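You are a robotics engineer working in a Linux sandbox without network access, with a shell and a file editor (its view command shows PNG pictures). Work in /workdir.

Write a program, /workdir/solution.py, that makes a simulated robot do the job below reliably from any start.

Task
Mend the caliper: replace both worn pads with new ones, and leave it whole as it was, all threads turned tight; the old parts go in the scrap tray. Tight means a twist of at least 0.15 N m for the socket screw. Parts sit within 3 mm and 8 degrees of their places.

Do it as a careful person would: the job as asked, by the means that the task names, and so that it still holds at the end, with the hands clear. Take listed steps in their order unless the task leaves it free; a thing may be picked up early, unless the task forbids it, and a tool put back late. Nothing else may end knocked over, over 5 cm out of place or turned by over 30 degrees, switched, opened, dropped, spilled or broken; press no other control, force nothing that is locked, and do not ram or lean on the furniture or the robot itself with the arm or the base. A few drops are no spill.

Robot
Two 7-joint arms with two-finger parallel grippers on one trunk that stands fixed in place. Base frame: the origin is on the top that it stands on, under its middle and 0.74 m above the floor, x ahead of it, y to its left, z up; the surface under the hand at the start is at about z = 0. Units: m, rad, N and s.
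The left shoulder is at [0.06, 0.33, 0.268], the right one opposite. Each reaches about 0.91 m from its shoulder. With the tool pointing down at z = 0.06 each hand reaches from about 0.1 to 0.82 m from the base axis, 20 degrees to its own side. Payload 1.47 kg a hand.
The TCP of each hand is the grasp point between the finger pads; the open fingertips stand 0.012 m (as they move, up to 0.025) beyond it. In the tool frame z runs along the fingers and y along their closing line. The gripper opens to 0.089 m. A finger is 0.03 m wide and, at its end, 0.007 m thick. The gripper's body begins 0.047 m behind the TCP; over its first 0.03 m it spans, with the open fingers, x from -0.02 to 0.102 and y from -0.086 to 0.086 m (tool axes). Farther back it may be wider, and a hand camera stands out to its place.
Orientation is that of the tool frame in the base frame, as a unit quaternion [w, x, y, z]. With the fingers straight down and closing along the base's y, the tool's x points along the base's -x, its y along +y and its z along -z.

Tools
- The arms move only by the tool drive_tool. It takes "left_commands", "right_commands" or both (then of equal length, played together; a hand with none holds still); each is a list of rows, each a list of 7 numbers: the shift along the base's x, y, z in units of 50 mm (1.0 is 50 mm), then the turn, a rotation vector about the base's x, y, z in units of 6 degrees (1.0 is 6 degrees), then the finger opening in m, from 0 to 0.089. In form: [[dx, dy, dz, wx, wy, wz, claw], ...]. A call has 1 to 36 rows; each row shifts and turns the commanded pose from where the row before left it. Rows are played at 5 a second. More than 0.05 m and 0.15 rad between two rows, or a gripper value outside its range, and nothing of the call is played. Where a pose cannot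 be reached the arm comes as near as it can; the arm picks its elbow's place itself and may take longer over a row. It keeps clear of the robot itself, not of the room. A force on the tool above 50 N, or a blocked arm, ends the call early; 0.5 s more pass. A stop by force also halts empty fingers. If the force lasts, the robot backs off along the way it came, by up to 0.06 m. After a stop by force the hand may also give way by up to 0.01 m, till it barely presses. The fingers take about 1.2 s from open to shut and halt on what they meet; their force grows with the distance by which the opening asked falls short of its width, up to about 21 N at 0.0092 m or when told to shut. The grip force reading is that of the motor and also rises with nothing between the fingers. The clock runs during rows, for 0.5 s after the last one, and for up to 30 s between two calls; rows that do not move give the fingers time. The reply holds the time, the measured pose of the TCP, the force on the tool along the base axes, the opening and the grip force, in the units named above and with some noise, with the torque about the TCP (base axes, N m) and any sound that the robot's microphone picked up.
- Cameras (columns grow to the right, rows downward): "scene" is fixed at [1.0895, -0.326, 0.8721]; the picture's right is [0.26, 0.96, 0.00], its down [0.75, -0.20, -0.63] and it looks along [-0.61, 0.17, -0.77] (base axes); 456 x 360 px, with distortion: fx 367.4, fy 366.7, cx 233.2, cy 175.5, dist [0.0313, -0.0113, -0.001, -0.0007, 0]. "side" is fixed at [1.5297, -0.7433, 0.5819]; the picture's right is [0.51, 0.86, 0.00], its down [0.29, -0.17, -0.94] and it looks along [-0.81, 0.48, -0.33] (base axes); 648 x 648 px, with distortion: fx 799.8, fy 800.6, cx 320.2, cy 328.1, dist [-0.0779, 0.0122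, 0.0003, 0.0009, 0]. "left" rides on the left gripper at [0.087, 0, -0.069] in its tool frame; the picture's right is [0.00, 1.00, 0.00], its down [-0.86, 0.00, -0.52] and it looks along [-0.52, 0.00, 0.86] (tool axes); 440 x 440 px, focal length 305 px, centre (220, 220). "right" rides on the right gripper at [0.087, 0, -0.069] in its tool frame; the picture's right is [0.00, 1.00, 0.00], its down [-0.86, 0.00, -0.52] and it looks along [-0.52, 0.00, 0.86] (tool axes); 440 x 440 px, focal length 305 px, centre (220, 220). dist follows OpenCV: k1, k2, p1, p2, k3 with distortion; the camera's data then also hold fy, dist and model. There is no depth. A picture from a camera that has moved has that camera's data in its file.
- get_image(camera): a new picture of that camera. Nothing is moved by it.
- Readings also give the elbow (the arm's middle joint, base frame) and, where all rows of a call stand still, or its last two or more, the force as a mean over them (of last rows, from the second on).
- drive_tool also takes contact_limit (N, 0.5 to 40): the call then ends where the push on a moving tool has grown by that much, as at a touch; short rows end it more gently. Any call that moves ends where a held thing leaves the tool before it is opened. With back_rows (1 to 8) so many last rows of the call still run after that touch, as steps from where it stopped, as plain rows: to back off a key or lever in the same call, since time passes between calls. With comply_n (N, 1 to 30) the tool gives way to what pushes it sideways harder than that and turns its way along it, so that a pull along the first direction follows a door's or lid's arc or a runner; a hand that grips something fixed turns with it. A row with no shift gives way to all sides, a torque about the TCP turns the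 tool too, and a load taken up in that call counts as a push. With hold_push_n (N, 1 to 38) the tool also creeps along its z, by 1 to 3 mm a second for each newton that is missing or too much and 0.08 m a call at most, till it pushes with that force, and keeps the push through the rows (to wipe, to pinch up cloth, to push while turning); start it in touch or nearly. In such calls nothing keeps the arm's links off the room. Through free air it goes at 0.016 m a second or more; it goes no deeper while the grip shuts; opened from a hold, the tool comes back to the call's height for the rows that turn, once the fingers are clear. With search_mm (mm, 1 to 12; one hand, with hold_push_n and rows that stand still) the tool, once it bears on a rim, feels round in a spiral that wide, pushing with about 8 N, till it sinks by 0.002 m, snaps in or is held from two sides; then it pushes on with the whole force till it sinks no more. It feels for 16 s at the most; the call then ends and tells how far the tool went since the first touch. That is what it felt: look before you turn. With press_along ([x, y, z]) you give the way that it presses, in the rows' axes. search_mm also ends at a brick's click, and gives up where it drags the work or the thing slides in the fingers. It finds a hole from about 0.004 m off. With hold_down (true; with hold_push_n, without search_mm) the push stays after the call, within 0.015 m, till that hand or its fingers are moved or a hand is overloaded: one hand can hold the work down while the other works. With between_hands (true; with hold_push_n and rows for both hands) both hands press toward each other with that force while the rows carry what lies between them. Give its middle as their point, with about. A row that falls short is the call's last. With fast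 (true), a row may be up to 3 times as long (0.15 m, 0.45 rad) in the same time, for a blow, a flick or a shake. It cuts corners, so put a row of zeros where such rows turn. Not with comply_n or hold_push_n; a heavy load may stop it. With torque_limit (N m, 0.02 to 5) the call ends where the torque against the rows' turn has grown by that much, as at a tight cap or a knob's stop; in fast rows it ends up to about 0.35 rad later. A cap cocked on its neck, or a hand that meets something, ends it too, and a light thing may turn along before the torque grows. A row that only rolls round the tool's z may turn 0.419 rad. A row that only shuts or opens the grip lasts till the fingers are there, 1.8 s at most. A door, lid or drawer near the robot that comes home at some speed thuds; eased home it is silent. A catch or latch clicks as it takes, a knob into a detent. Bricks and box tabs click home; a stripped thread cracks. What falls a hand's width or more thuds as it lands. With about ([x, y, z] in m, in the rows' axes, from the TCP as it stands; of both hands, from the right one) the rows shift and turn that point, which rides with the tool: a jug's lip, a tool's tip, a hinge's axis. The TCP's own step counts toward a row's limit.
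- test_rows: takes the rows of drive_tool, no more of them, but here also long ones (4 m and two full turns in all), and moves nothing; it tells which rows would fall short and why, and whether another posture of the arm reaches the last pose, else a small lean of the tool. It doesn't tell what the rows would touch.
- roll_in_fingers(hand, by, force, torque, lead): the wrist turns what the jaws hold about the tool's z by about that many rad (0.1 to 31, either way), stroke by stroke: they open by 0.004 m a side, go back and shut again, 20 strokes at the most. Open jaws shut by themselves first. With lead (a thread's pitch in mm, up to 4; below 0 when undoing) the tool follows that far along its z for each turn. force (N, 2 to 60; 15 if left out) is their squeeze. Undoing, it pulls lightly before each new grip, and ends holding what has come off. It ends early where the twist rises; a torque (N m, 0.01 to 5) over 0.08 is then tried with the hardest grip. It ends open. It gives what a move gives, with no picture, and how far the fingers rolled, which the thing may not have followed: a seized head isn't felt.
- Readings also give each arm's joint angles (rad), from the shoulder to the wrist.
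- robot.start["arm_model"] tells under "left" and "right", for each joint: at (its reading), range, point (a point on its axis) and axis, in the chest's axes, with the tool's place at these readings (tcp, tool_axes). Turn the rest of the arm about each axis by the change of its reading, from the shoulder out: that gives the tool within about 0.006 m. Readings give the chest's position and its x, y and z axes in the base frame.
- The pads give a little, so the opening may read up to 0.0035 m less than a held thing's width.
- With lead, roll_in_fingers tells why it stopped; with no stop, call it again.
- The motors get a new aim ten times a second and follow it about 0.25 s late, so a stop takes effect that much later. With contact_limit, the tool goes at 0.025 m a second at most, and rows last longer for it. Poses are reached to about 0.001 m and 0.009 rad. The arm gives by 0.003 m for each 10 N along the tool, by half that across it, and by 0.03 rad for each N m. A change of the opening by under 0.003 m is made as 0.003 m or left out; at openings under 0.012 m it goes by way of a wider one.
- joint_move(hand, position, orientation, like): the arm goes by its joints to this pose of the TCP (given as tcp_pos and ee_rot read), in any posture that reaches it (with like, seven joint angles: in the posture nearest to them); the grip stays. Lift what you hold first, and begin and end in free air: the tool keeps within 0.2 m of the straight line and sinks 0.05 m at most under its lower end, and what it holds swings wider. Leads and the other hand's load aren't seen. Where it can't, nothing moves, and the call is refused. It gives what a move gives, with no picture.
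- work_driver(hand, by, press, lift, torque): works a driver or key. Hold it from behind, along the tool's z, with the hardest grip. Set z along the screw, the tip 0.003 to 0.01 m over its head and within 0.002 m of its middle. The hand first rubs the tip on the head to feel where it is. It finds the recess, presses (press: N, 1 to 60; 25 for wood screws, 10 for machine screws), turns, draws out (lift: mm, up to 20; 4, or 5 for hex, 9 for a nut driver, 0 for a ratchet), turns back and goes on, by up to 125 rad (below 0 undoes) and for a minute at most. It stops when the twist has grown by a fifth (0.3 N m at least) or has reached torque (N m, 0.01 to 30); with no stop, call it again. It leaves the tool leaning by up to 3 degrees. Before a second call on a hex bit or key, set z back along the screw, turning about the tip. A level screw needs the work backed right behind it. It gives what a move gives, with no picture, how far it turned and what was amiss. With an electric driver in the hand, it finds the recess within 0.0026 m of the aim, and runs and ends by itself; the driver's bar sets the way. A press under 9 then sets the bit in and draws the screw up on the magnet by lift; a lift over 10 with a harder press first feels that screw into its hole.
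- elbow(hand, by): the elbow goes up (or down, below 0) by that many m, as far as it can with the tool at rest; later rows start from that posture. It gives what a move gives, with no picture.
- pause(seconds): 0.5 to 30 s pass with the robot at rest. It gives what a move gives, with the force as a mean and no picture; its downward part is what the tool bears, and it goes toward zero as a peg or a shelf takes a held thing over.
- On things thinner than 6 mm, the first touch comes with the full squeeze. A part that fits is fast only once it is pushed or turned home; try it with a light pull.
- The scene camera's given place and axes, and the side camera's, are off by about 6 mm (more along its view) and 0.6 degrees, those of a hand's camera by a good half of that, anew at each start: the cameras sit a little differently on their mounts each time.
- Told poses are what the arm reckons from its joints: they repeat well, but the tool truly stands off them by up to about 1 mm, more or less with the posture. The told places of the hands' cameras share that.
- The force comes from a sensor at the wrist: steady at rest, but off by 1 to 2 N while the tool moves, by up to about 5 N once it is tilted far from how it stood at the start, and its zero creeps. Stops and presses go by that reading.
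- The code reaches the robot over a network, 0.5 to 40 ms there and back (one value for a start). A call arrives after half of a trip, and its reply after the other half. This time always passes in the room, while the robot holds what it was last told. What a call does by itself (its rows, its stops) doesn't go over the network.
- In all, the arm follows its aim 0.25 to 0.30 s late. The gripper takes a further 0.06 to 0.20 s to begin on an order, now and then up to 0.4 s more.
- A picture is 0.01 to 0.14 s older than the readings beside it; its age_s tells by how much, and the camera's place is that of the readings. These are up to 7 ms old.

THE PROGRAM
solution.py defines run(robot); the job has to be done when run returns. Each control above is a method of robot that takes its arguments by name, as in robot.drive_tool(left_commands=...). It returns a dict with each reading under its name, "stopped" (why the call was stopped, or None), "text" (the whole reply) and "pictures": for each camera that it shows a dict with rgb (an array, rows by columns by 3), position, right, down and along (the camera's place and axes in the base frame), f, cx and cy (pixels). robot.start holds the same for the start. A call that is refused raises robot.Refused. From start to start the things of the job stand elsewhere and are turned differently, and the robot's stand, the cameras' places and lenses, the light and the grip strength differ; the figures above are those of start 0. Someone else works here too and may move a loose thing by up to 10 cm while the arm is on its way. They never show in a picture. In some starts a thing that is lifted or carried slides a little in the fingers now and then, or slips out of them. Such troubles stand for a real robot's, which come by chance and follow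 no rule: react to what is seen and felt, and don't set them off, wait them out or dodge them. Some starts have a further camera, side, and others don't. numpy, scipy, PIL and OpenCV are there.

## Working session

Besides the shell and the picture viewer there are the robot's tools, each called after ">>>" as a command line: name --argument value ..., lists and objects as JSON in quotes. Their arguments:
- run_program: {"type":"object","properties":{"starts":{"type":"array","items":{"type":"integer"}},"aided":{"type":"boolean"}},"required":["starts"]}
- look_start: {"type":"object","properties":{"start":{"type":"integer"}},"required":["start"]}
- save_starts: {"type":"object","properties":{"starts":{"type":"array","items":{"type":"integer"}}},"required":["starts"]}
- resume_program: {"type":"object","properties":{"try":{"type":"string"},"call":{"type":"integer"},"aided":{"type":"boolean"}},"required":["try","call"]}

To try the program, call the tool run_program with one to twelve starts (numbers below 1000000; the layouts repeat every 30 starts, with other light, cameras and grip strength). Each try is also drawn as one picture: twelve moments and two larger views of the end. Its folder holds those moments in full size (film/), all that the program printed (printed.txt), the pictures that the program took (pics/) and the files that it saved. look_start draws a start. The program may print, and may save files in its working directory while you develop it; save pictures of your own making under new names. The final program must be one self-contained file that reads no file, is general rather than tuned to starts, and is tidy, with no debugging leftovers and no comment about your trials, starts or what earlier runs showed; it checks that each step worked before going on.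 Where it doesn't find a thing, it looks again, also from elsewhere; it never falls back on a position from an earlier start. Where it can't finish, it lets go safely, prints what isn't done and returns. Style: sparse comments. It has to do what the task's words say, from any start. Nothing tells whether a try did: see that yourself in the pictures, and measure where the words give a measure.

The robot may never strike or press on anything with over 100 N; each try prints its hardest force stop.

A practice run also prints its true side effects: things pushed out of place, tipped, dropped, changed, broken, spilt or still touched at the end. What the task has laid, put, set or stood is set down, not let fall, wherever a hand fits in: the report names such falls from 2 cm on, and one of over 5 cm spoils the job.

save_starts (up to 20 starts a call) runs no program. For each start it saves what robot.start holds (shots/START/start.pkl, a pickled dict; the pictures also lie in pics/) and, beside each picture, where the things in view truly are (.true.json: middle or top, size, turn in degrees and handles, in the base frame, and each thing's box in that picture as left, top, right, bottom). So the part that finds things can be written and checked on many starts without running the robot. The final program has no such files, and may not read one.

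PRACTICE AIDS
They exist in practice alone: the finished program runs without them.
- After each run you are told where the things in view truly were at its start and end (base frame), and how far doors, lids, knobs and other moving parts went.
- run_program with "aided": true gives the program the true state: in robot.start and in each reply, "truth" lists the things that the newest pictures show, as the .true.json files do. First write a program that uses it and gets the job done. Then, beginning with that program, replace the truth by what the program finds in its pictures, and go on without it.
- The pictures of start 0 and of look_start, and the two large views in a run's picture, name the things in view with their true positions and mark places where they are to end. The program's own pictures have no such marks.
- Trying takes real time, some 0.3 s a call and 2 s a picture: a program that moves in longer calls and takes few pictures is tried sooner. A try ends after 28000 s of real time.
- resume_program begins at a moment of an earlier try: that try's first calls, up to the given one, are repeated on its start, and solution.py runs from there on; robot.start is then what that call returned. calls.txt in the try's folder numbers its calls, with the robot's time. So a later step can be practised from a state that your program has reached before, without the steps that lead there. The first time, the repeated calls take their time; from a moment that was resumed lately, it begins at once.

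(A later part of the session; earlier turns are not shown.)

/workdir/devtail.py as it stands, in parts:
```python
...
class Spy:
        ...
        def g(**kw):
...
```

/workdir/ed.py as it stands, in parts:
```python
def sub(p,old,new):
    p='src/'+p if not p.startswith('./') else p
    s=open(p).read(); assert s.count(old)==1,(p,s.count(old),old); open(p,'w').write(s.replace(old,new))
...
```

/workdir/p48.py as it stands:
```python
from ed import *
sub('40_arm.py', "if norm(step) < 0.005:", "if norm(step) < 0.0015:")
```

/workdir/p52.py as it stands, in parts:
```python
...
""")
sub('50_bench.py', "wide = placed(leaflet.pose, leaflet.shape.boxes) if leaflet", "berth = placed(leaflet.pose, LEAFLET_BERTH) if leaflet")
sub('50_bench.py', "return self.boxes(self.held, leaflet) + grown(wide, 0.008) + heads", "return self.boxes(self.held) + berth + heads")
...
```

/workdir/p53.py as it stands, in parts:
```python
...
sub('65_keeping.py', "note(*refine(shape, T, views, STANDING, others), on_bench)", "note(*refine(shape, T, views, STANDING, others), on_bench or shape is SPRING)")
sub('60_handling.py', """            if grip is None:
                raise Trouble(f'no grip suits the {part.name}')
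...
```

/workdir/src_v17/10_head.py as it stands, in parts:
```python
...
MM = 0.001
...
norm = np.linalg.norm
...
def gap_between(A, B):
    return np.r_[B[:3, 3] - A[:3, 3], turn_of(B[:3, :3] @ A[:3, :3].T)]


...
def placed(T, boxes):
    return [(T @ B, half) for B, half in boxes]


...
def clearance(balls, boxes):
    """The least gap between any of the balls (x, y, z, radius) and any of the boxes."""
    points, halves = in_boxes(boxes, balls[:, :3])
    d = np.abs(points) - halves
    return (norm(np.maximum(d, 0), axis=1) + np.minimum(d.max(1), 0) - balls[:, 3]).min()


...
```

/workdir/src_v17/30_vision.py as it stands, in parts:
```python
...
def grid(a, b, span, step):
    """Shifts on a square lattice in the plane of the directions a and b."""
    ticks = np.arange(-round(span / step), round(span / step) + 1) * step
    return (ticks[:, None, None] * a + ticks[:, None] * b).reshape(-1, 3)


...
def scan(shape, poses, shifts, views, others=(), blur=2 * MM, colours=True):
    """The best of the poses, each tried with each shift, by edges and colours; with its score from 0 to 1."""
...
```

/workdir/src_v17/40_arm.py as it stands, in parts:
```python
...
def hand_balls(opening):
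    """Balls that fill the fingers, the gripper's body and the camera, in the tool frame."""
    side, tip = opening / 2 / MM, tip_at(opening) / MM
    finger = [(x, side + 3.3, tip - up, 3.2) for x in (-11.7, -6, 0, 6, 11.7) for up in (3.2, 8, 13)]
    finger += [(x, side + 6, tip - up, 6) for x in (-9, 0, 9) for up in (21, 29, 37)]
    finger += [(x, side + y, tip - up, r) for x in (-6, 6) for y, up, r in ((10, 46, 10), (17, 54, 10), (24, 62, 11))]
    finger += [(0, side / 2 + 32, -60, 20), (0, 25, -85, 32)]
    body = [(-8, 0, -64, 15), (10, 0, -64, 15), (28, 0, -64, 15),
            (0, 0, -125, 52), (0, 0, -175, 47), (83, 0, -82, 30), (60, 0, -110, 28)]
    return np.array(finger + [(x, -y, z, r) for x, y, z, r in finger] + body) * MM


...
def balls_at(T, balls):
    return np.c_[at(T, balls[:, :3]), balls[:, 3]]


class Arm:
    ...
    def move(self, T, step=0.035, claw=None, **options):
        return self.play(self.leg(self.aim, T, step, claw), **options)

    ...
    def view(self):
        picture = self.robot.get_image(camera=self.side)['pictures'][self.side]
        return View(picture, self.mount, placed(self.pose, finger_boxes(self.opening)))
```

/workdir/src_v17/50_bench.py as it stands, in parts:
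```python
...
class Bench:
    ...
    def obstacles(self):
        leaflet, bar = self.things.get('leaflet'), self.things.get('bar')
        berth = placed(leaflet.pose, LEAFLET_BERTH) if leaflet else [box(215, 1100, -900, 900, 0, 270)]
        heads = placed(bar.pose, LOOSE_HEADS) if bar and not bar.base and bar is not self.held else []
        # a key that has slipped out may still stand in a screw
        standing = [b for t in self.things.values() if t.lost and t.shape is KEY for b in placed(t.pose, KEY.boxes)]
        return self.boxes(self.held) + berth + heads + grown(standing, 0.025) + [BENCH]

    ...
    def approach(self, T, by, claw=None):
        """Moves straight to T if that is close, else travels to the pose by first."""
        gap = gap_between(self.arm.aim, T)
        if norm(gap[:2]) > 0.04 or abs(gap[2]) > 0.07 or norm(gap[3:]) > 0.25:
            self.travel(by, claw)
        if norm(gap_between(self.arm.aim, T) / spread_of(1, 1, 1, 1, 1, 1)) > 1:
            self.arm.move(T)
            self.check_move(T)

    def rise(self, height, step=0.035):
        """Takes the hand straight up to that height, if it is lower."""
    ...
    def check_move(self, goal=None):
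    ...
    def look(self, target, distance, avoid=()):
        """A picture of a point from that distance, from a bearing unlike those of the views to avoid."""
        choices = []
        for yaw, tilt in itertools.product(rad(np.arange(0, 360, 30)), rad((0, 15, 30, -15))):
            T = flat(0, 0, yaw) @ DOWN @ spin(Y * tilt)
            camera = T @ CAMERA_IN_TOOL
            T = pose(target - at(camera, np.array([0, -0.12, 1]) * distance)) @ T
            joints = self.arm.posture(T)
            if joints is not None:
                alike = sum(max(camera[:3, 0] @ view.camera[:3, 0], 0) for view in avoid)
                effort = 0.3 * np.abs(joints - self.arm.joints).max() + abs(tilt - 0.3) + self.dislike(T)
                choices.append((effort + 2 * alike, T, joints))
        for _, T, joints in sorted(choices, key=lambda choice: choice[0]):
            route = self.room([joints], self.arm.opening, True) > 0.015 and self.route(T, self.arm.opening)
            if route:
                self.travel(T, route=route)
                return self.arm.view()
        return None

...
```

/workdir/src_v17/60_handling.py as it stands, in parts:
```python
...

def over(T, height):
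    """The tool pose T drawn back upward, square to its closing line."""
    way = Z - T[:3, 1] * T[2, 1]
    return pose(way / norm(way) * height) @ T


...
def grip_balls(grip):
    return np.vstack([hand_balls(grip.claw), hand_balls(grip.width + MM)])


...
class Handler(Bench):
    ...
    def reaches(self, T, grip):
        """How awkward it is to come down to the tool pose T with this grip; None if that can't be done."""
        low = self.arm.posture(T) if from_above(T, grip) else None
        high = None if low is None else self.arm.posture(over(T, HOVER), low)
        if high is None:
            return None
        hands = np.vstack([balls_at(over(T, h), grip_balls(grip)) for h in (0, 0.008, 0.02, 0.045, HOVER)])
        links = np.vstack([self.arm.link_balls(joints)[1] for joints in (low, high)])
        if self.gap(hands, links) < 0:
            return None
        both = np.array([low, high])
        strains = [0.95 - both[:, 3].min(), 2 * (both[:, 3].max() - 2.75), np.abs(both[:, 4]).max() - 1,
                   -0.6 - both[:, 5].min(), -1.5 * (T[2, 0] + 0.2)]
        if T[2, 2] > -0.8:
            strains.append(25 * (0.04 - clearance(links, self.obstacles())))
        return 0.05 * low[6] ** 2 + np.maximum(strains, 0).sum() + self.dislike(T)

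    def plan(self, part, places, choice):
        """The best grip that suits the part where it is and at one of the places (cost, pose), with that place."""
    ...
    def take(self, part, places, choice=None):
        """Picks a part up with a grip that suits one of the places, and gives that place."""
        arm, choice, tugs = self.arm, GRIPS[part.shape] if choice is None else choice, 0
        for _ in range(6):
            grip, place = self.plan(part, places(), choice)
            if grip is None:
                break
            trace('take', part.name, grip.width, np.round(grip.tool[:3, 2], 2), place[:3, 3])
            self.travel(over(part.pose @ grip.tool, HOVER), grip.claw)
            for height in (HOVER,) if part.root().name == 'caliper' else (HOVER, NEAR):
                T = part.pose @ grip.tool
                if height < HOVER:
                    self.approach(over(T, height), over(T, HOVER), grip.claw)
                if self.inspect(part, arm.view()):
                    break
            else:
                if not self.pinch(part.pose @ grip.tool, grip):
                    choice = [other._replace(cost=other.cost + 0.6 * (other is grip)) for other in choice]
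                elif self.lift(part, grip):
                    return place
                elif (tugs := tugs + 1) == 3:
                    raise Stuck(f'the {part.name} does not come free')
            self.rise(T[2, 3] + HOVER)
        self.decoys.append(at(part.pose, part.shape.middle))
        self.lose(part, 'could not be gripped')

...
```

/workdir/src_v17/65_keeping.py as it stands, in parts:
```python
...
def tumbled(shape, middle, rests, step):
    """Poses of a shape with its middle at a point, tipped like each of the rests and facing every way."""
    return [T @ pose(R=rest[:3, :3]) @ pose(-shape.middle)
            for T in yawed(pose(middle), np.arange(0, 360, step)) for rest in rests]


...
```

```bash
cd /workdir && cat src/65_keeping.py
```

```text
# ---------------------------------------------------------------- parts that have gone astray

# pairs of faces to pinch: their middle (mm), the axis across them, their distance (mm) and a cost
PAD_FACES = [((0, 0, 61), 0, 30, 0.2), ((0, 0, 61), 1, 5, 0.5), ((0, 0, 34), 2, 68, 0),
             ((-33, 0, 26), 2, 52, 0.5), ((33, 0, 26), 2, 52, 0.5)]
FACES = {
    NEW_PAD: PAD_FACES + [((0, 9, 40), 0, 84, 0)],
    WORN_PAD: PAD_FACES,
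    KEY: [((0, 0, 85), 0, 70, 0), ((0, 0, 85), 1, 18, 0), ((-22, 0, 85), 2, 20, 0.5), ((22, 0, 85), 2, 20, 0.5),
          ((0, 0, 55), 0, 6, 2), ((0, 0, 20), 0, 6, 3), ((0, 0, 20), 1, 6, 3)],
    SPRING: [((0, 0, 11), 0, 35, 0), ((0, -3, 16), 0, 35, 0.5), ((0, 3, 16), 0, 35, 0.5), ((0, 0, 12), 1, 10.5, 0.3),
             ((0, 0, 0.4), 0, 80, 0.3), ((0, 0, 9), 2, 18, 1), ((-32, 0, 0.4), 1, 13, 2), ((32, 0, 0.4), 1, 13, 2)],
    BAR: [((0, 0, 10), 0, 24, 0), ((0, -25, 10), 0, 24, 0.6), ((0, 25, 10), 0, 24, 0.6), ((0, 0, 0), 0, 24, 0.3),
          ((0, 0, 10), 2, 19.5, 0.3), ((-8, 0, 10), 2, 19.5, 0.6), ((8, 0, 10), 2, 19.5, 0.6)],
    SCREW: [((0, 0, 4), 0, 13, 0), ((0, 0, 4), 1, 13, 0), ((0, 0, -15), 0, 8, 3), ((0, 0, -15), 1, 8, 3),
            ((0, 0, -6), 2, 28, 4)],
}
# the ways to lie; the key can also stand on its tip and one end of its handle
RESTS = {shape: [*map(shape.lying, angles)] for shape, angles in (
    (NEW_PAD, (-15, -90, 90)), (WORN_PAD, (-90, 90)), (KEY, (90, 180)), (SPRING, (0, 90, 180)), (BAR, (0, 90, 180)),
    (SCREW, (83, 180)))}
RESTS[KEY].append(KEY.resting(spin(Y * rad(68))))
# the angles from upright to let go at on the way back to upright, the best first
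STOPS = {NEW_PAD: (-90, -50, -18, 90), WORN_PAD: (-90, 90), KEY: (88, -88, 60, -60),
         SPRING: (18, -18, 90, -90, 115, -115), BAR: (35, -35, 125, -125), SCREW: (83, -83, 120, -120)}


def tumbled(shape, middle, rests, step):
    """Poses of a shape with its middle at a point, tipped like each of the rests and facing every way."""
    return [T @ pose(R=rest[:3, :3]) @ pose(-shape.middle)
            for T in yawed(pose(middle), np.arange(0, 360, step)) for rest in rests]


def leaning(poses, span, step):
    return [nudged(T, np.r_[0, 0, 0, lean]) for lean in grid(X, Y, span, step) for T in poses]


def propped(centre, span, views, others):
    """Yields rough poses of the key, however it lies: its handle where all views show yellow, its shaft on a dark line."""
    ticks = np.arange(-span, span, 0.003)
    cells = centre + np.stack(np.meshgrid(ticks, ticks, np.arange(0.002, 0.24, 0.003)), -1)
    votes = [view.read(view.tint_maps, TINT['yellow'], cells.reshape(-1, 3), np.zeros((1, 3))) for view in views]
    yellow = np.sum([(values > 128) & inside for values, inside in votes], 0).reshape(cells.shape[:3])
    blobs, _ = label(yellow >= max(yellow.max(), 2))
    cube = np.vstack([grid(X, Y, 0.006, 0.003) + Z * z * MM for z in range(-9, 10, 3)])
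    for blob in (cells[blobs == k + 1] for k in np.argsort(-np.bincount(blobs.flat)[1:])[:3]):
        if len(blob) > 30:
            axes = np.linalg.eigh(np.cov(blob.T))[1][:, ::-1]
            handle = pose(blob.mean(0), axes * np.linalg.det(axes))
            poses = [handle @ spin(X * roll) @ spin(Y * lean) @ pose(Z * -0.085)
                     for roll in rad(np.arange(0, 360, 6)) for lean in rad(np.arange(-18, 19, 6))]
            _, T = scan(SHAFT, [T for T in poses if T[2, 3] > -0.012], cube, views, others)
            yield scan(KEY, [T @ spin(Z * twist) for twist in rad(np.arange(0, 180, 8))], cube, views, others)[1]


class Keeper(Handler):
    """Finds parts that were dropped or knocked, and gives each part a safe place."""

    def free_places(self, part, angle=0, wide=False):
        """Clear places, each with a cost, for a part tipped by angle or, with None, as it is.

        They lie among the things or, if wide, also between them and the robot, so surely on the bench."""
        centre, cell = self.things['caliper'].pose[:3, 3] * [1, 1, 0], 0.005

        def cells(points):
            return np.clip((points - centre)[..., :2] / cell + 150, 0, 299).astype(np.int32)

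        prints = [cells(at(B, CORNERS * half)) for B, half in self.boxes(part)]
        bench = cv2.convexHull(np.vstack(prints + [cells(arm.shoulder) for arm in self.arms if wide]))
        free = cv2.dilate(cv2.fillConvexPoly(np.zeros((300, 300), np.uint8), bench, 1), np.ones((7, 7)))
        for corners in prints + [cells(at(B, CORNERS * half)) for B, half in TRUNK + ARM_BASES]:
            cv2.fillConvexPoly(free, cv2.convexHull(corners), 0)
        gaps = cv2.distanceTransform(free, cv2.DIST_L2, 5) * cell
        spots, places = centre + grid(X, Y, 0.4, 0.02), []
        rest = part.shape.resting(part.pose if angle is None else flat(0, 0, yaw_of(part.pose)) @ part.shape.lying(angle))
        for swing in rad(np.arange(-180, 180, 30)):
            T = flat(0, 0, swing) @ rest
            under = cells(spots[:, None] + at(T, part.shape.edges[::4, :3]))
            gap = gaps[under[..., 1], under[..., 0]].min(1)
            costs = norm(spots - centre, axis=1) + 12 * np.maximum(0.05 - gap, 0) + 0.05 * abs(swing)
            places += [(costs[k], pose(spots[k]) @ T) for k in np.argsort(costs)[:25] if gap[k] > 0.015]
        return places

    def tray_places(self, tilts):
        """Ways to rest a pad on its lower edge in the tray, tilted so far that it lies down gently."""
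        tray = self.things['tray']
        others = [at(t.pose, t.shape.middle) for t in self.things.values() if t.base is tray]
        places = []
        for quarter, face, tilt, back in itertools.product(range(4), (0, 1), tilts, (-0.068, -0.034, 0)):
            foot = tray.pose @ flat(0, 0, quarter * np.pi / 2, 0.004) @ pose((0, back, 0))
            middle = at(foot, Y * 0.034)
            stacked = any(norm((middle - other)[:2]) < 0.062 for other in others)
            T = foot @ pose(Z * (0.003 + 0.003 * (1 - face) + 0.01 * stacked)) @ spin(X * -rad(tilt))
            cost = max(56 - tilt, 0) / 40 + 0.5 * stacked + 0.4 * (back == -0.034)
            places.append((cost, T @ flat(0, 0, face * np.pi)))
        return places

    def pad_seats(self, pad, base, seats):
        """Those of the seats in base that hold no other pad."""
        pads = [t for t in self.things.values() if t.shape in (NEW_PAD, WORN_PAD) and t is not pad and t.base is base]
        return [seat for seat in seats if all(norm((base.pose @ seat - t.pose)[:3, 3]) > 0.025 for t in pads)]

    def homes(self, part):
        """Where a part may wait: places (cost, pose) by the thing that takes it there, or None for the bench."""
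        caliper, tray, holder, rack = (self.things[name] for name in ('caliper', 'tray', 'holder', 'rack'))
        if part.shape is WORN_PAD:
            return {tray: self.tray_places((90, 75, 56, 40, 20))}
        if part.shape is KEY:
            angles = np.arange(0, 360, 30)
            costs = 1.5 * (angles % 180 > 0) + np.abs(np.sin(rad(angles)))
            return {holder: list(zip(costs, yawed(holder.pose @ KEY_IN_HOLDER, angles)))}
        if part.shape is SCREW:
            return {caliper: [(0, T) for T in yawed(caliper.pose @ part.seats[0][1], np.arange(0, 360, 30))]}
        if part.shape is NEW_PAD:
            slots = PADS_IN_RACK + [spin(Z * np.pi) @ T for T in PADS_IN_RACK]
            return {base: [(0, base.pose @ T) for T in self.pad_seats(part, base, seats)]
                    for base, seats in ((caliper, NEW_PAD_SEATS), (rack, slots))}
        return {None: self.free_places(part)[::4]}

    def stops(self, part):
        """Places to lay a part down another way round, best where the hand can then lean in from its top end."""
        places = []
        for k, angle in enumerate(STOPS[part.shape] + (None,)):
            for cost, T in self.free_places(part, angle, True)[::7]:
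                top, heading = at(T, np.array(FACES[part.shape][0][0]) * MM), np.arctan2(T[1, 2], T[0, 2])
                tool = flat(*top[:2], heading, 0.03) @ DOWN @ spin(Y * rad(58)) @ pose(Z * -0.02)
                if part is self.held or norm(gap_between(part.pose, T) / spread_of(100, 100, 50, 55, 55, 55)) > 1:
                    cramped = self.reaches(tool, GRIPS[part.shape][0]) is None
                    places.append((cost + 6 + 3 * k + 2 * cramped, T))
        return places + [(cost + 2, raised(T, 0.012)) for cost, T in places]

    def set_down(self, base, places):
        """Sets the held part down at the best of the places that its grip allows. True if there was one."""
        entry = 0.054 if base and base.shape is CALIPER else 0.037 if base else 0.02
        to_base = inv(base.pose) if base else np.eye(4)
        for _ in range(4):
            hold, shunned = self.hold, len(self.shunned)
            place = self.plan(self.held, places, [self.grasp._replace(tool=inv(hold))])[1]
            if place is None:
                break
            try:
                self.put(base, to_base @ place, entry, 0.008 if base else 0.014)
                return True
            except Trouble as trouble:
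                trace('set_down', trouble)
                if not self.held:
                    raise
                self.rise(0.2, 0.01)
            if self.hold is hold and len(self.shunned) == shunned:
                break
        return False

    def bring_home(self, part):
        """Sets the held part down where it may wait. If the grip does not allow that, it goes on the bench anyhow."""
        if not any(self.set_down(*home) for home in self.homes(part).items()):
            if not self.set_down(None, self.stops(part)):
                raise Trouble(f'there is no room to set the {part.name} down')
            part.lost = True

    def pinches(self, part):
        """Grips for a part however it lies: on each pair of its faces, as deep as the fingers get there."""
        found, obstacles = [], self.obstacles()
        for point, axis, width, cost in FACES[part.shape]:
            point, width = np.array(point) * MM, width * MM
            claw = min(width + 0.009, OPEN)
            for way, lean, aside in itertools.product((1, -1), rad((0, -15, 15, -30, 30, -42, 42, -54, 54, -64, 64)),
                                                      (0, -7, 7, -11, 11, -13.5, 13.5)):
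                y = way * part.pose[:3, axis]
                if abs(y[2]) > 0.75:
                    break
                x = np.cross(y, -Z) / norm(np.cross(y, -Z))
                tips = pose(at(part.pose, point), np.c_[x, y, np.cross(x, y)]) @ spin(Y * lean) @ pose(X * aside * MM)
                depths = (depth for depth in (8, 5, 3, 1.5, 0) if clearance(
                    balls_at(tips @ pose(Z * (depth * MM - tip_at(claw))), hand_balls(claw)), obstacles) > 0.4 * MM)
                for depth in itertools.islice(depths, 2):
                    tool = inv(part.pose) @ tips @ pose(Z * (depth * MM - tip_at(width)))
                    effort = cost + 0.15 * (8 - depth) + 0.003 * aside ** 2 + 0.3 * abs(lean)
                    found.append(Grip(tool, point, width, claw, effort))
        return found

    def ground(self, points):
        """How high the known things reach over each point."""
        boxes = self.boxes(self.things['leaflet'])
        local, halves = in_boxes(boxes, points)
        tops = np.array([B[2, 3] + np.abs(B[2, :3]) @ half for B, half in boxes])
        return ((np.abs(local[:, :2]) < halves[:, :2]).all(1) * tops[:, None]).max(0)

    def spot(self, part, centre, span, views):
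        """The best fit of a part in one of its seats or lying near centre: its merit, edge share, pose and base."""
        shape, others = part.shape, self.boxes()
        props = others + placed(self.things['bar'].pose, LOOSE_HEADS) * (shape is not BAR)
        twins = [t for t in self.things.values() if t.shape is shape and not t.lost]
        single = [view.without(grown([b for t in twins for b in placed(t.pose, shape.boxes)], MM)) for view in views]
        bare = [view.without(grown(others, 2 * MM)) for view in views]
        starts, fits = [], [(0, 0, part.pose, None)]

        def note(T, share, level, base=None):
            for twin in twins:
                apart = np.abs(at(inv(twin.pose) @ T, shape.middle) - shape.middle)
                if (apart < 0.6 * np.ptp(shape.edges[:, :3], axis=0)).all():
                    twin.pose = T if share > 0.7 else twin.pose
                    return
            points = np.c_[at(T, shape.edges[:, :3]), np.zeros(len(shape.edges))]
            if base or clearance(points, others + [BENCH]) > -0.003 and (level or clearance(points, props) < 0.006):
                score = scan(shape, [T], np.zeros((1, 3)), views if share > 0.7 and not base else single, others, MM)[0]
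                share -= 0.15 * any(norm(at(T, shape.middle) - decoy) < 0.012 for decoy in self.decoys if not base)
                doubt = -0.05 if base else 0 if level else 0.1 if share > 0.78 else 0.2
                fits.append((score + share - doubt, share, T, base))

        for base, seat in part.seats:
            poses = [base.pose @ seat]
            if norm((poses[0][:3, 3] - centre)[:2]) < span + 0.05:
                if shape is KEY:
                    poses = leaning(yawed(poses[0], np.arange(-90, 90, 4)), 0.04, 0.04)
                _, T = scan(shape, poses, grid(X, Y, MM, MM), views, others)
                note(*refine(shape, T, views, spread_of(1.5, 1.5, 0.7, 2, 0.7, 1.5), others), True, base)
        for rest, on_bench in itertools.product(RESTS[shape], (True, False)):
            step = 0.006 if on_bench else 0.003
            shifts = grid(X, Y, span, step)
            shifts[:, 2] = self.ground(centre + shifts)
            shifts = shifts[(shifts[:, 2] == 0) == on_bench]
            if len(shifts):
                poses = [T @ rest for T in yawed(pose(centre), np.arange(0, 360, 2 * step / MM))]
                starts.append(scan(shape, poses, shifts, bare if on_bench else single, blur=step * 0.6))
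                _, T = search(shape, starts[-1][1:], single, 0.006, others)
                note(*refine(shape, T, views, STANDING, others), on_bench or shape is SPRING)
        if max(fit[0] for fit in fits) < 1.25:
            middle = at(max(starts, key=lambda start: start[0])[1], shape.middle)
            poses = tumbled(shape, middle, [*map(shape.lying, range(0, 360, 24))], 15)
            cube = np.vstack([grid(X, Y, 0.024, 0.006) + Z * z * MM for z in (-18, -9, 0, 9)])
            starts += [scan(shape, poses, cube, some, blur=4 * MM) for some in [single, views][:1 + bool(twins)]]
            for top, rest in itertools.product([at(t.pose, shape.middle) + Z * 0.01 for t in twins], RESTS[shape]):
                if norm((top - centre)[:2]) < span:
                    starts.append(scan(shape, tumbled(shape, top, [rest], 6), grid(X, Y, 0.051, 0.003), views, blur=1.5 * MM))
        if norm((part.pose[:3, 3] - centre)[:2]) < 0.1:
            leans = leaning(yawed(part.pose, np.arange(0, 180, 15) if shape is KEY else (0, -15, 15)), 0.4, 0.2)
            falls = np.outer(np.arange(-0.03, part.pose[2, 3] + 0.003, 0.003), -Z)
            starts += [scan(shape, poses, falls, single, others, 4 * MM) for poses in ([part.pose], leans)]
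        for _, start in starts:
            note(*climb(shape, start, views, others), False)
        for start in propped(centre, span + 0.045, views, others) if shape is KEY and views else ():
            note(*climb(shape, start, views, others), False)
        trace('spot', part.name, [(round(float(f[0]), 2), round(float(f[1]), 2)) for f in fits])
        return max(fits, key=lambda fit: fit[0])

    def survey(self, point, distance):
        """Views of a point from three sides. Notes where a falling part has knocked the loose things round it."""
        views = []
        for _ in range(3):
            views += itertools.islice(filter(None, (self.look(point, distance + more, views) for more in (0, 0.05, 0.1))), 1)
        if clearance(np.r_[point, 0][None], placed(self.things['leaflet'].pose, LEAFLET.boxes)) < 0.06:
            self.trim_leaflet(views, 0.004)
        for thing in self.things.values():
            if thing.base or thing.lost or thing.shape in (CALIPER, LEAFLET) or norm(thing.pose[:3, 3] - point) > 0.17:
                continue
            shape, others = thing.shape, self.boxes(thing)
            _, share = refine(shape, thing.pose, views, IN_PLACE, others)
            if share < 0.5:
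                _, T = search(shape, yawed(thing.pose, np.arange(-64, 65, 8)), views, 0.1, others)
                T, better = refine(shape, T, views, STANDING, others)
                trace('survey', thing.name, share, better, gap_between(thing.pose, T))
                if better > max(share + 0.15, 0.5):
                    self.shift(thing, T)
        return views

    def hunt(self, part):
        """Looks for a lost part from several sides, first where it was last and then all round."""
        last, best = at(part.pose, part.shape.middle) * [1, 1, 0], (0.9, 0, None, None)
        self.arm.grip(OPEN)
        for shift in sorted(grid(X, Y, 0.18, 0.18), key=norm):
            merit, _, T, _ = self.spot(part, last + shift, 0.15, self.survey(last + shift + Z * 0.03, 0.32))
            if merit > 0.75:
                middle = at(T, part.shape.middle)
                fit = self.spot(part, middle * [1, 1, 0], 0.084, self.survey(middle, 0.22))
                best = max(best, fit, key=lambda fit: fit[0])
                trace('hunt', part.name, fit[0], fit[1], fit[3] and fit[3].name, at(fit[2], part.shape.middle), np.round(fit[2][:3, :3].T, 2).tolist())
            if best[0] > 1.25 or best[1] > 0.78:
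                break
        if best[2] is None:
            raise Trouble(f'the {part.name} is lost')
        part.pose, part.base, part.lost = best[2], best[3], False
        tray = self.things['tray']
        if part.shape is WORN_PAD and np.abs(at(inv(tray.pose) @ part.pose, part.shape.middle)).max() < 0.07:
            part.base = tray

    def in_order(self, part):
        """Whether a thing is in a seat, or stands where the fingers can take it as usual."""
        if part.base or part.shape not in GRIPS:
            return True
        base, seat = part.seats[0]
        places = [(0, T) for T in yawed(base.pose @ seat, (0, 180))]
        return part.shape in (BAR, SPRING) and upright(part.pose) and self.plan(part, places, GRIPS[part.shape])[0]

    def restore(self, part):
        """Finds a part if it is lost and, grip by grip, stands it up where it may wait."""
        for _ in range(7):
            if part.lost:
                self.hunt(part)
            if part is not self.held:
                if self.in_order(part):
                    return
                self.take(part, lambda: sum(self.homes(part).values(), self.stops(part)), self.pinches(part))
                self.gauge(self.arm.view())
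            self.bring_home(part)
        raise Trouble(f'the {part.name} could not be stood up again')

    def recover(self):
        """Sets down what the hand holds and puts all parts in order."""
        self.rise(np.clip(self.arm.aim[2, 3] + 0.08, 0.2, 0.31), 0.01)
        for part in sorted(self.things.values(), key=lambda part: part is not self.held):
            if part not in self.strays:
                self.restore(part)

    def leave_strays(self):
        """Gives up on worn pads that are out of the caliper but can't be got into the tray. True if there are any."""
        pads = {t for t in self.things.values() if t.shape is WORN_PAD and not t.base} - self.strays - {self.held}
        self.strays |= pads
        return bool(pads)
```

```bash
cd /workdir && cat src/70_screws.py src/80_job.py; cat t74.py; cat ed.py
```

```text
# ---------------------------------------------------------------- screws

PITCH, THREAD, SOCKET = 1.25 * MM, 7.3 * MM, 4.3 * MM
HEAD_TOP, BAR_TOP = 0.128, 0.1285
TIGHT = 0.35


class Fitter(Keeper):
    """Turns the screws with the key, stroke by stroke, and follows them by the depth of its tip."""

    def head(self, end):
        """The top of a screw's head when it is home."""
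        return at(self.things['caliper'].pose, (0, end * 0.058, HEAD_TOP))

    def sweep(self, head, hold):
        """The widest range of the key's yaw, in whole sixths of a turn, that the arm can follow over a head."""
        step, good = rad(5), []
        for yaw in np.arange(72) * step:
            postures = [self.arm.posture(flat(*head[:2], yaw, head[2] + h) @ inv(hold), roll=2.73) for h in (0, 0.03)]
            good.append(all(p is not None for p in postures) and self.room(postures[:1], 0.018) > 0.008)
        count, first = max((len(list(itertools.takewhile(bool, good[k:] + good[:k]))), k) for k in range(72))
        middle, half = (first + (count - 1) / 2) * step, np.clip((count - 1) // 12, 0, 5) * np.pi / 6
        return middle - half, middle + half

    def take_key(self):
        if self.held:
            return
        key, heads = self.things['key'], [self.head(end) for end in (-1, 1)]
        choice = []
        for grip in sorted(GRIPS[KEY], key=lambda grip: grip.cost):
            if all(grip.cost <= other.cost for other in choice) and self.reaches(key.pose @ grip.tool, grip) is not None:
                span = min(np.ptp(self.sweep(head, inv(grip.tool))) for head in heads)
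                choice += [grip._replace(cost=grip.cost + max(4 - span, 0))] * int(span > 1)
        if not choice:
            raise Trouble('the key cannot be worked on the screws')
        self.take(key, lambda: [(0, key.pose)], choice)

    def return_key(self, square=False):
        """Puts the key into its holder; if square, turned as it stood at first."""
        key, holder = self.things['key'], self.things['holder']
        for _ in range(4):
            if key.base is holder and not (square and abs(key.pose[:3, 0] @ holder.pose[:3, 0]) > 0.35):
                return
            if not self.held:
                self.take(key, lambda: self.homes(key)[holder])
            self.bring_home(key)
            if not key.base:
                break
        raise Trouble('the key is not back in its holder')

    def key_at(self, point, yaw):
        return flat(*point[:2], yaw, point[2]) @ inv(self.hold)

    def tip(self, tool):
        return at(tool, self.hold[:3, 3])

    def key_yaw(self, near):
        return near + wrap(yaw_of(self.arm.aim @ self.hold) - near)

    def arc(self, point, start, end, step=0.41):
        """Steps that turn the key on its tip; they may be long only as far as the hand just rolls."""
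        tool = inv(self.hold)
        rolls = norm(tool[:2, 2]) < np.sin(rad(12.5))
        step = min(step, max(0.14, rolls * 1.5 * MM / max(norm(tool[:2, 3]), MM)))
        count = max(int(np.ceil(abs(end - start) / step)), 1)
        return [(self.key_at(point, yaw), 0) for yaw in np.linspace(start, end, count + 1)[1:]]

    def press(self, steps, **options):
        """Plays steps while the key is pushed down."""
        arm = self.arm
        done = arm.play(steps, hold_push_n=5, press_along=[0, 0, -1], **options)
        arm.aim = raised(arm.aim, arm.pose[2, 3] - arm.aim[2, 3] - done * 1.5 * MM)
        self.check_hold()

    def hop(self, point, height):
        """Lifts the key's tip to height and takes it over to point."""
        arm = self.arm
        way = [arm.aim, raised(arm.aim, max(height - self.tip(arm.aim)[2], 0))]
        way += [self.key_at(np.r_[point[:2], z], self.key_yaw(0)) for z in (height, point[2])]
        arm.play([step for A, B in zip(way, way[1:]) for step in arm.leg(A, B) + [(B, 0)]])
        self.check_move()

    def feel(self, point, gap):
        """Touches down on a point from gap above it. Gives how much higher the tip came to rest."""
        arm = self.arm
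        self.hop(point + Z * gap, HEAD_TOP + 0.017)
        arm.settle(arm.aim, self.hold[:3, 3], MM)
        free = arm.force[2]
        for rows in (8, 5, 5):
            self.press([(arm.aim, 0)] * rows)
            trace('felt', self.tip(arm.pose)[2] - point[2], arm.force, free)
            if arm.force[2] > free + 1.7:
                break
        return self.tip(arm.pose)[2] - point[2]

    def feel_screw(self, end, bearing):
        """Feels the key's length on the bar and then the rim of a screw's head. Gives how far that stands out."""
        arm, caliper = self.arm, self.things['caliper']
        longer = self.feel(at(caliper.pose, (0, end * 0.026, BAR_TOP)), 0.005)
        self.hold = inv(arm.pose) @ raised(arm.pose @ self.hold, -longer)
        return self.feel(self.head(end) - turn(Z * bearing) @ caliper.pose[:3, 1] * end * 0.0047, THREAD + 0.006)

    def show_key(self, end, way):
        """Takes the key to where the caliper is in sight and the tip shows against the bench. False if it can't."""
        arm, caliper = self.arm, self.things['caliper']
        over_bar = at(caliper.pose, (0, end * 0.026, BAR_TOP + 0.03))
        inward = (self.things['leaflet'].pose - caliper.pose)[:3, 3] * [1, 1, 0]
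        spots = at(caliper.pose, sorted(grid(X, Y, 0.12, 0.02), key=norm) + Z * (BAR_TOP + 0.022))
        spots += inward / norm(inward) * 0.04
        marks = at(caliper.pose, CALIPER.edges[::8, :3])
        for yaw in np.linspace(*self.sweep(self.head(end), self.hold)[::way], 20):
            for spot in spots if arm.posture(self.key_at(over_bar, yaw), roll=2.75) is not None else ():
                T = self.key_at(spot, yaw)
                eye, rays = at(T, CAMERA_IN_TOOL[:3, 3]), at(inv(T @ CAMERA_IN_TOOL), marks)
                behind = eye + (spot - eye) * eye[2] / (eye - spot)[2] + grid(X, Y, 0.02, 0.02)
                bare = not hidden(eye, behind, placed(caliper.pose, CALIPER.boxes)).any()
                seen = (np.abs(rays[:, 0]) < 0.7 * rays[:, 2]) & (rays[:, 1] < 0.1 * rays[:, 2] + np.abs(rays[:, 0]))
                route = bare and seen.mean() > 0.5 and self.route(T, arm.opening)
                if route:
                    self.travel(T, route=route)
                    return True
        return False

    def ready_key(self, end, way):
        """Sights the key and the caliper, and gives the key's sweep. Grips the key anew if it has slid far."""
        for _ in range(8):
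            self.take_key()
            if self.show_key(end, way):
                view = self.arm.view()
                self.gauge(view)
                self.locate(self.things['caliper'], view)
                slide = gap_between(inv(self.grasp.tool), self.hold)
                first, last = self.sweep(self.head(end), self.hold)
                if -0.009 < slide[2] < 0.013 and abs(slide[4]) < 0.08 and first < last:
                    return first, last
            self.return_key()
        raise Trouble('the key does not stay put in the fingers')

    def draw_key(self, height):
        """Draws the key up till its tip is at height, working it loose if it binds."""
        arm = self.arm
        for wiggle in (0.05, -0.1, 0.1, -0.1, 0.1, 0):
            free = arm.move(raised(arm.aim, max(height - self.tip(arm.aim)[2], 0)), 0.004, contact_limit=10)
            self.check_hold()
            if free and self.tip(arm.pose)[2] > height - 1.5 * MM:
                return
            trace('BINDS', free, arm.force, arm.moment, self.tip(arm.pose)[2] - height)
            arm.aim = raised(arm.aim, arm.pose[2, 3] - arm.aim[2, 3])
            if not free:
                arm.play(self.arc(self.tip(arm.aim) - Z * MM, self.key_yaw(0), self.key_yaw(0) + wiggle) * 2)
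        raise Trouble('the key is stuck in a screw')

    def stroke(self, head, rise, start, end, step, **options):
        """Sets the key into a head that stands at rise and turns it. Gives the rise that its tip then tells."""
        arm = self.arm
        over = head + Z * (rise + 0.0035)
        self.draw_key(max(over[2], self.tip(arm.pose)[2] + 0.003))
        trace('  drawn', (self.tip(arm.pose) - head) * 1000, arm.force)
        back = self.arc(self.tip(arm.aim), self.key_yaw((start + end) / 2), start)
        arm.play(back + arm.leg(back[-1][0], self.key_at(over, start)))
        self.check_move()
        arm.settle(arm.aim, self.hold[:3, 3], 0.7 * MM)
        trace('  poised', (self.tip(arm.pose) - over) * 1000, arm.force, arm.moment)
        self.press([(arm.aim, 0)] * 3 + self.arc(over, start, end, step), **options)
        trace('stroke', (self.tip(arm.pose) - head) * 1000 + [0, 0, 4.3], arm.force, arm.moment, arm.joints[[2, 6]], arm.stopped)
        return self.tip(arm.pose)[2] - head[2] + SOCKET

    def ease(self, way):
        """Turns the key back against the way it was turned, till it no longer twists the screw."""
        arm = self.arm
        for _ in range(8):
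            if -way * arm.moment[2] > 0.08:
                arm.play(self.arc(self.tip(arm.aim), self.key_yaw(0), self.key_yaw(0) - way * 0.04) * 2)
                trace('eased', arm.moment)

    def tighten(self, head, end):
        """Goes on turning a seated screw in small steps. True once the twist is well over what is asked."""
        arm = self.arm
        yaw, twist = self.key_yaw(end + 2.6), 0
        while twist < TIGHT and yaw > end - 0.1:
            steps = self.arc(np.r_[head[:2], self.tip(arm.aim)[2]], yaw, yaw - 0.1, 0.05)
            self.press(steps + steps[-1:] * 2)
            twist, yaw = arm.moment[2], yaw - 0.1
            trace('tighten', twist, self.tip(arm.pose)[2] - head[2] + SOCKET)
        self.ease(-1)
        return twist >= TIGHT

    def run_out(self, head, rise, first, last):
        """Undoes a screw till it rises no more or catches at the end of its thread. False if the key misses."""
        gain = (last - first) / (2 * np.pi) * PITCH
        left, risen = THREAD - rise + PITCH, 0
        while left > 0 or risen > 0.75 * gain or rise < THREAD - 0.002:
            if min(left - PITCH, THREAD - rise) > gain + MM:
                told = self.stroke(head, rise, first, last, 0.41)
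            else:
                told = self.stroke(head, rise, first, last, 0.15, torque_limit=0.15)
                if self.arm.stopped:
                    self.ease(1)
                    return told > THREAD - 0.002
            if not -0.0028 < told - rise < gain + 0.0024 or left < -3 * PITCH:
                return False
            told = np.clip(told, rise, min(rise + gain + 0.5 * MM, THREAD))
            left, risen, rise = left - gain, told - rise, told
        return True

    def run_in(self, head, rise, first, last):
        """Does a screw up till it is tight, or till the key misses or the screw won't go on. True if tight."""
        gain, idle = (first - last) / (2 * np.pi) * PITCH, 0
        while idle < 2 * PITCH:
            near = rise - idle < gain + 0.6 * MM
            told = self.stroke(head, rise, first, last, 0.14 if near else 0.41, torque_limit=0.15)
            if not -0.002 - gain < told - rise < 0.0027:
                break
            idle, rise = (0, told) if told < rise - 0.3 * MM else (idle + gain, rise)
            if self.arm.stopped and (rise - idle > 0.002 or self.tighten(head, last)):
                return rise - idle <= 0.002
        return False

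    def work_screw(self, end, undo):
        """Turns a screw out till it is free of its thread, or in till it is tight."""
        way, run = (1, self.run_out) if undo else (-1, self.run_in)
        done, best, fumbles = False, -np.inf, 0
        while fumbles < len(FUMBLES) - 1:
            first, last = self.ready_key(end, -way if done else way)[::way]
            rise = self.feel_screw(end, 0.5 * fumbles)
            if not -0.002 < rise < THREAD + 0.003:
                fumbles += 3
                continue
            best, fumbles = (way * rise, 0) if way * rise > best + 0.5 * MM else (best, fumbles + 1)
            if done and (rise > THREAD + (-0.8 if fumbles else 0.3) * MM if undo else rise < 0.9 * MM):
                return self.draw_key(HEAD_TOP + 0.025)
            done = run(self.head(end) + FUMBLES[fumbles] * 1.3, rise, first, last)
            self.draw_key(HEAD_TOP + 0.023)
            if fumbles % 4 == 3 and not done:
                self.return_key()
        self.draw_key(HEAD_TOP + 0.025)
        raise Unturned('a screw could not be turned ' + ('out' if undo else 'tight'))

# ---------------------------------------------------------------- the job

class Job(Fitter):
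    def prepare(self):
        self.things, self.near = {}, []
        self.find_caliper()
        self.find_leaflet()
        self.calibrate()
        caliper = self.things['caliper']
        self.add('bar', BAR, BAR_SEAT, caliper)
        _, holder, rack = (self.find(name) for name in ('tray', 'holder', 'rack'))
        rack.shape, holder.shape = RACK, HOLDER
        self.add('key', KEY, KEY_IN_HOLDER, holder)
        for k in (0, 1):
            self.add(f'new pad {k + 1}', NEW_PAD, PADS_IN_RACK[k], rack)
            self.add(f'worn pad {k + 1}', WORN_PAD, PAD_SEATS[k], caliper)
            self.add(f'spring {k + 1}', SPRING, SPRING_SEATS[k], caliper)

    def set_aside(self, name):
        part = self.things[name]
        if part.base or part.pose[2, 3] > 0.01:
            self.put(None, self.take(part, lambda: self.free_places(part)), 0.02, 0.008)

    def take_off_bar(self):
        try:
            self.set_aside('bar')
        except Stuck:
            for end in (-1, 1):
                self.work_screw(end, True)
            raise

    def scrap(self, name):
        pad, tray = self.things[name], self.things['tray']
        if pad.base is not tray:
            choice = [grip for grip in PAD_GRIPS if grip.width > 0.02]
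            place = self.take(pad, lambda: self.tray_places((56, 46, 36, 20)), choice)
            self.put(tray, inv(tray.pose) @ place, 0.045, 0.03)
        elif pad.fell:
            pad.fell = False
            self.take(pad, lambda: self.homes(pad)[tray], self.pinches(pad))
            self.restore(pad)
        view = self.look(tray.pose[:3, 3], 0.33)
        if view:
            moved, others = self.locate(tray, view), self.boxes(pad)
            _, T = search(WORN_PAD, yawed(pad.pose, (-8, 0, 8)), [view], 0.018, others)
            pad.pose, share = refine(WORN_PAD, T, [view], STANDING, others)
            trace('in tray', share)
            if moved or share < 0.3:
                self.lose(pad, 'may have missed the tray')

    def fit(self, name, seats, entry, slack=3.5 * MM):
        """Puts a part into one of the seats, which are given in the caliper's frame."""
        part, caliper = self.things[name], self.things['caliper']
        for tries_left in range(3, -1, -1):
            if part.base is caliper:
                misses = [gap_between(caliper.pose @ seat, part.pose) for seat in seats]
                trace('fitted', name, min(misses, key=norm))
                if any(norm(miss[:3]) < 2.6 * MM and norm(miss[3:]) < rad(6) for miss in misses):
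                    return
            if tries_left:
                place = self.take(part, lambda: [(0, caliper.pose @ seat) for seat in seats])
                seat = min(seats, key=lambda seat: norm(gap_between(caliper.pose @ seat, place)))
                self.put(caliper, seat, entry, slack)
        raise Trouble(f'the {name} does not sit right')

    def fit_pad(self, k):
        pad = self.things[f'new pad {k + 1}']
        self.fit(pad.name, self.pad_seats(pad, self.things['caliper'], NEW_PAD_SEATS), 0.054)

    def fit_spring(self, k):
        caliper = self.things['caliper']
        pad = min((inv(caliper.pose) @ t.pose for t in self.things.values() if t.shape is NEW_PAD),
                  key=lambda T: norm(T[:3, 3] - SPRING_SEATS[k][:3, 3]))
        x, y, _ = at(pad, Z * 0.06)
        seat = SPRING_SEATS[k].copy()
        seat[:2, 3] = x, (y + seat[1, 3]) / 2
        self.fit(f'spring {k + 1}', [seat, seat @ spin(Z * np.pi)], 0.022)

    def fit_screw(self, k):
        """Looks for a screw in its hole in the bar, and puts it there if it is not."""
        name, caliper = f'screw {k + 1}', self.things['caliper']
        if name not in self.things:
            self.add(name, SCREW, SCREW_SEATS[k], caliper)
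        screw = self.things[name]
        view = screw.base and self.look(screw.pose[:3, 3], 0.2)
        if view:
            screw.pose, share = sight(SCREW, screw.pose, view, spread_of(4, 4, 1, 1, 1, 1), self.boxes(screw))
            trace('screw', share, gap_between(caliper.pose @ SCREW_SEATS[k], screw.pose))
            if share < 0.4:
                screw.pose = self.falls.get('bar', screw.pose)
                self.lose(screw, 'is not in the bar')
        self.fit(name, yawed(SCREW_SEATS[k], np.arange(0, 360, 10)), 0.02)

    def do_up(self, k):
        try:
            self.work_screw(2 * k - 1, False)
        except Unturned:
            self.return_key()
            self.fit_screw(k)
            raise

    def steps(self):
        both = (0, 1)
        return ([(f'undo screw {k + 1}', partial(self.work_screw, 2 * k - 1, True)) for k in both]
                + [('put the key down', self.return_key), ('take off the bar', self.take_off_bar)]
                + [(f'take off spring {k + 1}', partial(self.set_aside, f'spring {k + 1}')) for k in both]
                + [(f'scrap worn pad {k + 1}', partial(self.scrap, f'worn pad {k + 1}')) for k in both]
                + [(f'fit new pad {k + 1}', partial(self.fit_pad, k)) for k in both]
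                + [(f'fit spring {k + 1}', partial(self.fit_spring, k)) for k in both]
                + [('fit the bar', partial(self.fit, 'bar', [BAR_SEAT, BAR_SEAT @ spin(Z * np.pi)], 0.02, 0.005))]
                + [(f'tighten screw {k + 1}', partial(self.do_up, k)) for k in both]
                + [('put the key back', partial(self.return_key, True))])

    def attempt(self, step):
        """Does a step. Where it fails, puts things in order and tries again."""
        troubles, self.shunned, self.decoys = [], [], []
        while True:
            try:
                if troubles and 'key' in self.things:
                    self.recover()
                return step()
            except (Trouble, self.robot.Refused) as trouble:
                troubles.append(str(trouble))
                trace('TROUBLE', trouble)
                if len(troubles) > 11 or troubles.count(troubles[-1]) > 4:
                    raise

    def withdraw(self):
        """Sets down what the hand still holds and takes the hand up, clear of the work."""
        arm = self.arm
        with suppress(Trouble, self.robot.Refused):
            if self.held:
                self.rise(0.2, 0.01)
                self.bring_home(self.held)
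        if self.held:
            arm.move(raised(arm.aim, -arm.aim[2, 3]), 0.01, contact_limit=5)
            arm.grip(self.grasp.claw)
        arm.move(raised(arm.aim, max(0.24 - arm.aim[2, 3], 0)), 0.02)


def run(robot):
    job = Job(robot)
    steps = [('find the things', job.prepare)] + job.steps()
    undone = [name for name, _ in steps]
    for name, step in steps:
        try:
            job.attempt(step)
            undone.remove(name)
        except (Trouble, robot.Refused) as trouble:
            print(f'Could not {name}: {trouble}.')
            if not job.leave_strays():
                break
    print(f'Not done: {", ".join(undone)}.' if undone else 'Both pads are replaced and both screws are tight.')
    job.withdraw()
from off import *
for run,n,name,mid,R in (('082_start283',291,'spring 1',[0.4379,0.4133,0.0068],[[-0.65, -0.76, 0.0], [-0.0, 0.0, 1.0], [-0.76, 0.65, -0.0]]),('082_start286',320,'new pad 1',[0.2746,0.1398,0.0085],[[0.14, 0.99, -0.0], [-0.0, 0.0, 1.0], [0.99, -0.14, 0.0]])):
    S=[int(x[x.index('state_')+6:-4]) for x in glob.glob(f'runs/{run}/state_*.pkl')]
    job=full(run,max(x for x in S if x<n)); part=job.things[name]; part.base=None
    u,_,vt=np.linalg.svd(np.array(R).T); part.pose=pose(mid,u@vt)@pose(-part.shape.middle)
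    g,P=job.plan(part,sum(job.homes(part).values(),job.stops(part)),job.pinches(part))
    T=part.pose@g.tool; b=balls_at(T,hand_balls(g.claw))
    print(g.point*1000,g.width,g.cost,g.tool[:3,2],'tip corners in part',at(g.tool,[(s*0.015,0,tip_at(g.claw)) for s in (-1,1)])*1000, 'tool x',T[:3,0])
    for t in job.things.values():
        c=clearance(b,placed(t.pose,t.shape.boxes))
        if c<0.03: print('  ',t.name,round(c*1000,1))
    print('  bench',(b[:,2]-b[:,3]).min())
def sub(p,old,new):
    p='src/'+p if not p.startswith('./') else p
    s=open(p).read(); assert s.count(old)==1,(p,s.count(old),old); open(p,'w').write(s.replace(old,new))
def between(p,a,b,new):
    p='src/'+p; s=open(p).read(); i=s.index(a); j=s.index(b,i) if b else len(s); open(p,'w').write(s[:i]+new+s[j:])
```

```bash
cd /workdir && cat > p54.py <<'EOF'
from ed import *
sub('60_handling.py',"""        both = np.array([low, high])
        strains = [0.95 - both[:, 3].min(), 2 * (both[:, 3].max() - 2.75), np.abs(both[:, 4]).max() - 1,
                   -0.6 - both[:, 5].min(), -1.5 * (T[2, 0] + 0.2)]
        if T[2, 2] > -0.8:
            strains.append(25 * (0.04 - clearance(links, self.obstacles())))
""","""        both, hand, obstacles = np.array([low, high]), grip_balls(grip), self.obstacles()
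        strains = [0.95 - both[:, 3].min(), 2 * (both[:, 3].max() - 2.75), np.abs(both[:, 4]).max() - 1,
                   -0.6 - both[:, 5].min(), -1.5 * (T[2, 0] + 0.2),
                   200 * (0.008 - clearance(balls_at(T, hand[hand[:, 2] < -0.03]), obstacles))]
        if T[2, 2] > -0.8:
            strains.append(25 * (0.04 - clearance(links, obstacles)))
""")
sub('60_handling.py',"""        for _ in range(6):
            grip, place = self.plan(part, places(), choice)
""","""        for attempt in range(6):
            grip, place = self.plan(part, places(), choice)
""")
sub('60_handling.py',"""                    choice = [other._replace(cost=other.cost + 0.6 * (other is grip)) for other in choice]
""","""                    choice = [g._replace(cost=g.cost + 0.6 * 3 ** attempt * alike(g, grip)) for g in choice]
""")
sub('60_handling.py','''def over(T, height):
''','''def alike(grip, other):
    return grip.width == other.width and norm(gap_between(grip.tool, other.tool)[3:]) < 0.1


def over(T, height):
''')
sub('50_bench.py',"""            self.arm.move(T)
            self.check_move(T)

    def rise""","""            self.arm.move(T, 0.006, contact_limit=12)
            self.check_move(T)

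    def rise""")
sub('50_bench.py',"""                alike = sum(max(camera[:3, 0] @ view.camera[:3, 0], 0) for view in avoid)
""","""                likeness = sum(max(camera[:3, 0] @ view.camera[:3, 0], 0) for view in avoid)
""")
sub('50_bench.py',"effort + 2 * alike,","effort + 2 * likeness,")
sub('65_keeping.py',"""                    starts.append(scan(shape, tumbled(shape, top, [rest], 6), grid(X, Y, 0.051, 0.003), views, blur=1.5 * MM))
""","""                    poses = tumbled(shape, top, [rest], 6)
                    starts.append(scan(shape, poses, grid(X, Y, 0.051, 0.003), views, blur=1.5 * MM))
""")
EOF
python3 p54.py && python3 build.py e4.py && python3 t74.py; cat build.py; cat e4.py
```

```text
2150 lines
[ 0.  0. 11.] 0.035 0.597 [ 0. -1.  0.] tip corners in part [[ 0.   -4.09 33.  ]
 [-0.   -4.09  3.  ]] tool x [ 0.76 -0.65  0.  ]
   caliper 11.1
   spring 1 1.9
  bench 0.002713333333333333
[ 0.  9. 40.] 0.084 1.3419114857512855 [ 0.   -0.74 -0.67] tip corners in part [[ 0.    3.91 46.18]
 [ 0.   23.99 23.89]] tool x [-0.74  0.1   0.67]
   caliper 26.3
   rack 4.2
   new pad 1 2.6
   new pad 2 13.1
  bench 0.008148558457882952
import sys,glob,base64,re
src=''.join(open(f).read() for f in sorted(glob.glob('src/*.py')))
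if len(sys.argv)>1 and sys.argv[1]!='final':
    src+=open('devtail.py').read()
    if len(sys.argv)>2: src+='\nBLOB=%r\n'%base64.b64encode(open(sys.argv[2],'rb').read()).decode()
    src+=open(sys.argv[1]).read()
else:
    src=re.sub(r' as trouble:\n(\s*trace\()',r':\n\1',src)
    src=''.join(l for l in src.splitlines(True) if not re.match(r'\s*trace\(',l))
    assert 'trace' not in src
compile(src,'s','exec'); open('solution.py','w').write(src); print(src.count('\n'),'lines')
def run(robot): dev_run(robot)
```

```bash
cd /workdir && cat > p55.py <<'EOF'
from ed import *
sub('40_arm.py',"(0, side / 2 + 32, -60, 20)","(0, 0.8 * side + 30, -60, 20)")
EOF
python3 p55.py && python3 build.py e4.py && cat >> t74.py <<'EOF'
    hb=hand_balls(g.claw); obs=[x for t in job.things.values() if t is not part for x in placed(t.pose,t.shape.boxes)]
    cs=np.array([clearance(b[i:i+1],obs) for i in range(len(b))])
    for i in np.argsort(cs)[:3]: print('   ball',np.round(hb[i]*1000,1),round(cs[i]*1000,1))
EOF
python3 t74.py
```

```text
2150 lines
[ 0.  0. 11.] 0.035 0.597 [ 0. -1.  0.] tip corners in part [[ 0.   -4.09 33.  ]
 [-0.   -4.09  3.  ]] tool x [ 0.76 -0.65  0.  ]
   caliper 11.1
   spring 1 1.9
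  bench 0.002713333333333333
   ball [-11.7 -25.3  20.5   3.2] 11.1
   ball [-11.7 -25.3  15.7   3.2] 12.1
   ball [-11.7 -25.3  10.7   3.2] 14.4
[ 0.  9. 40.] 0.084 1.3419114857512855 [ 0.   -0.74 -0.67] tip corners in part [[ 0.    3.91 46.18]
 [ 0.   23.99 23.89]] tool x [-0.74  0.1   0.67]
   caliper 26.3
   rack 4.2
   new pad 1 2.6
   new pad 2 13.1
  bench 0.008148558457882952
   ball [  0.  -50.5  -8.5   6. ] 4.2
   ball [ -9.  -50.5  -8.5   6. ] 5.4
   ball [-11.7 -47.8   9.3   3.2] 5.7
```

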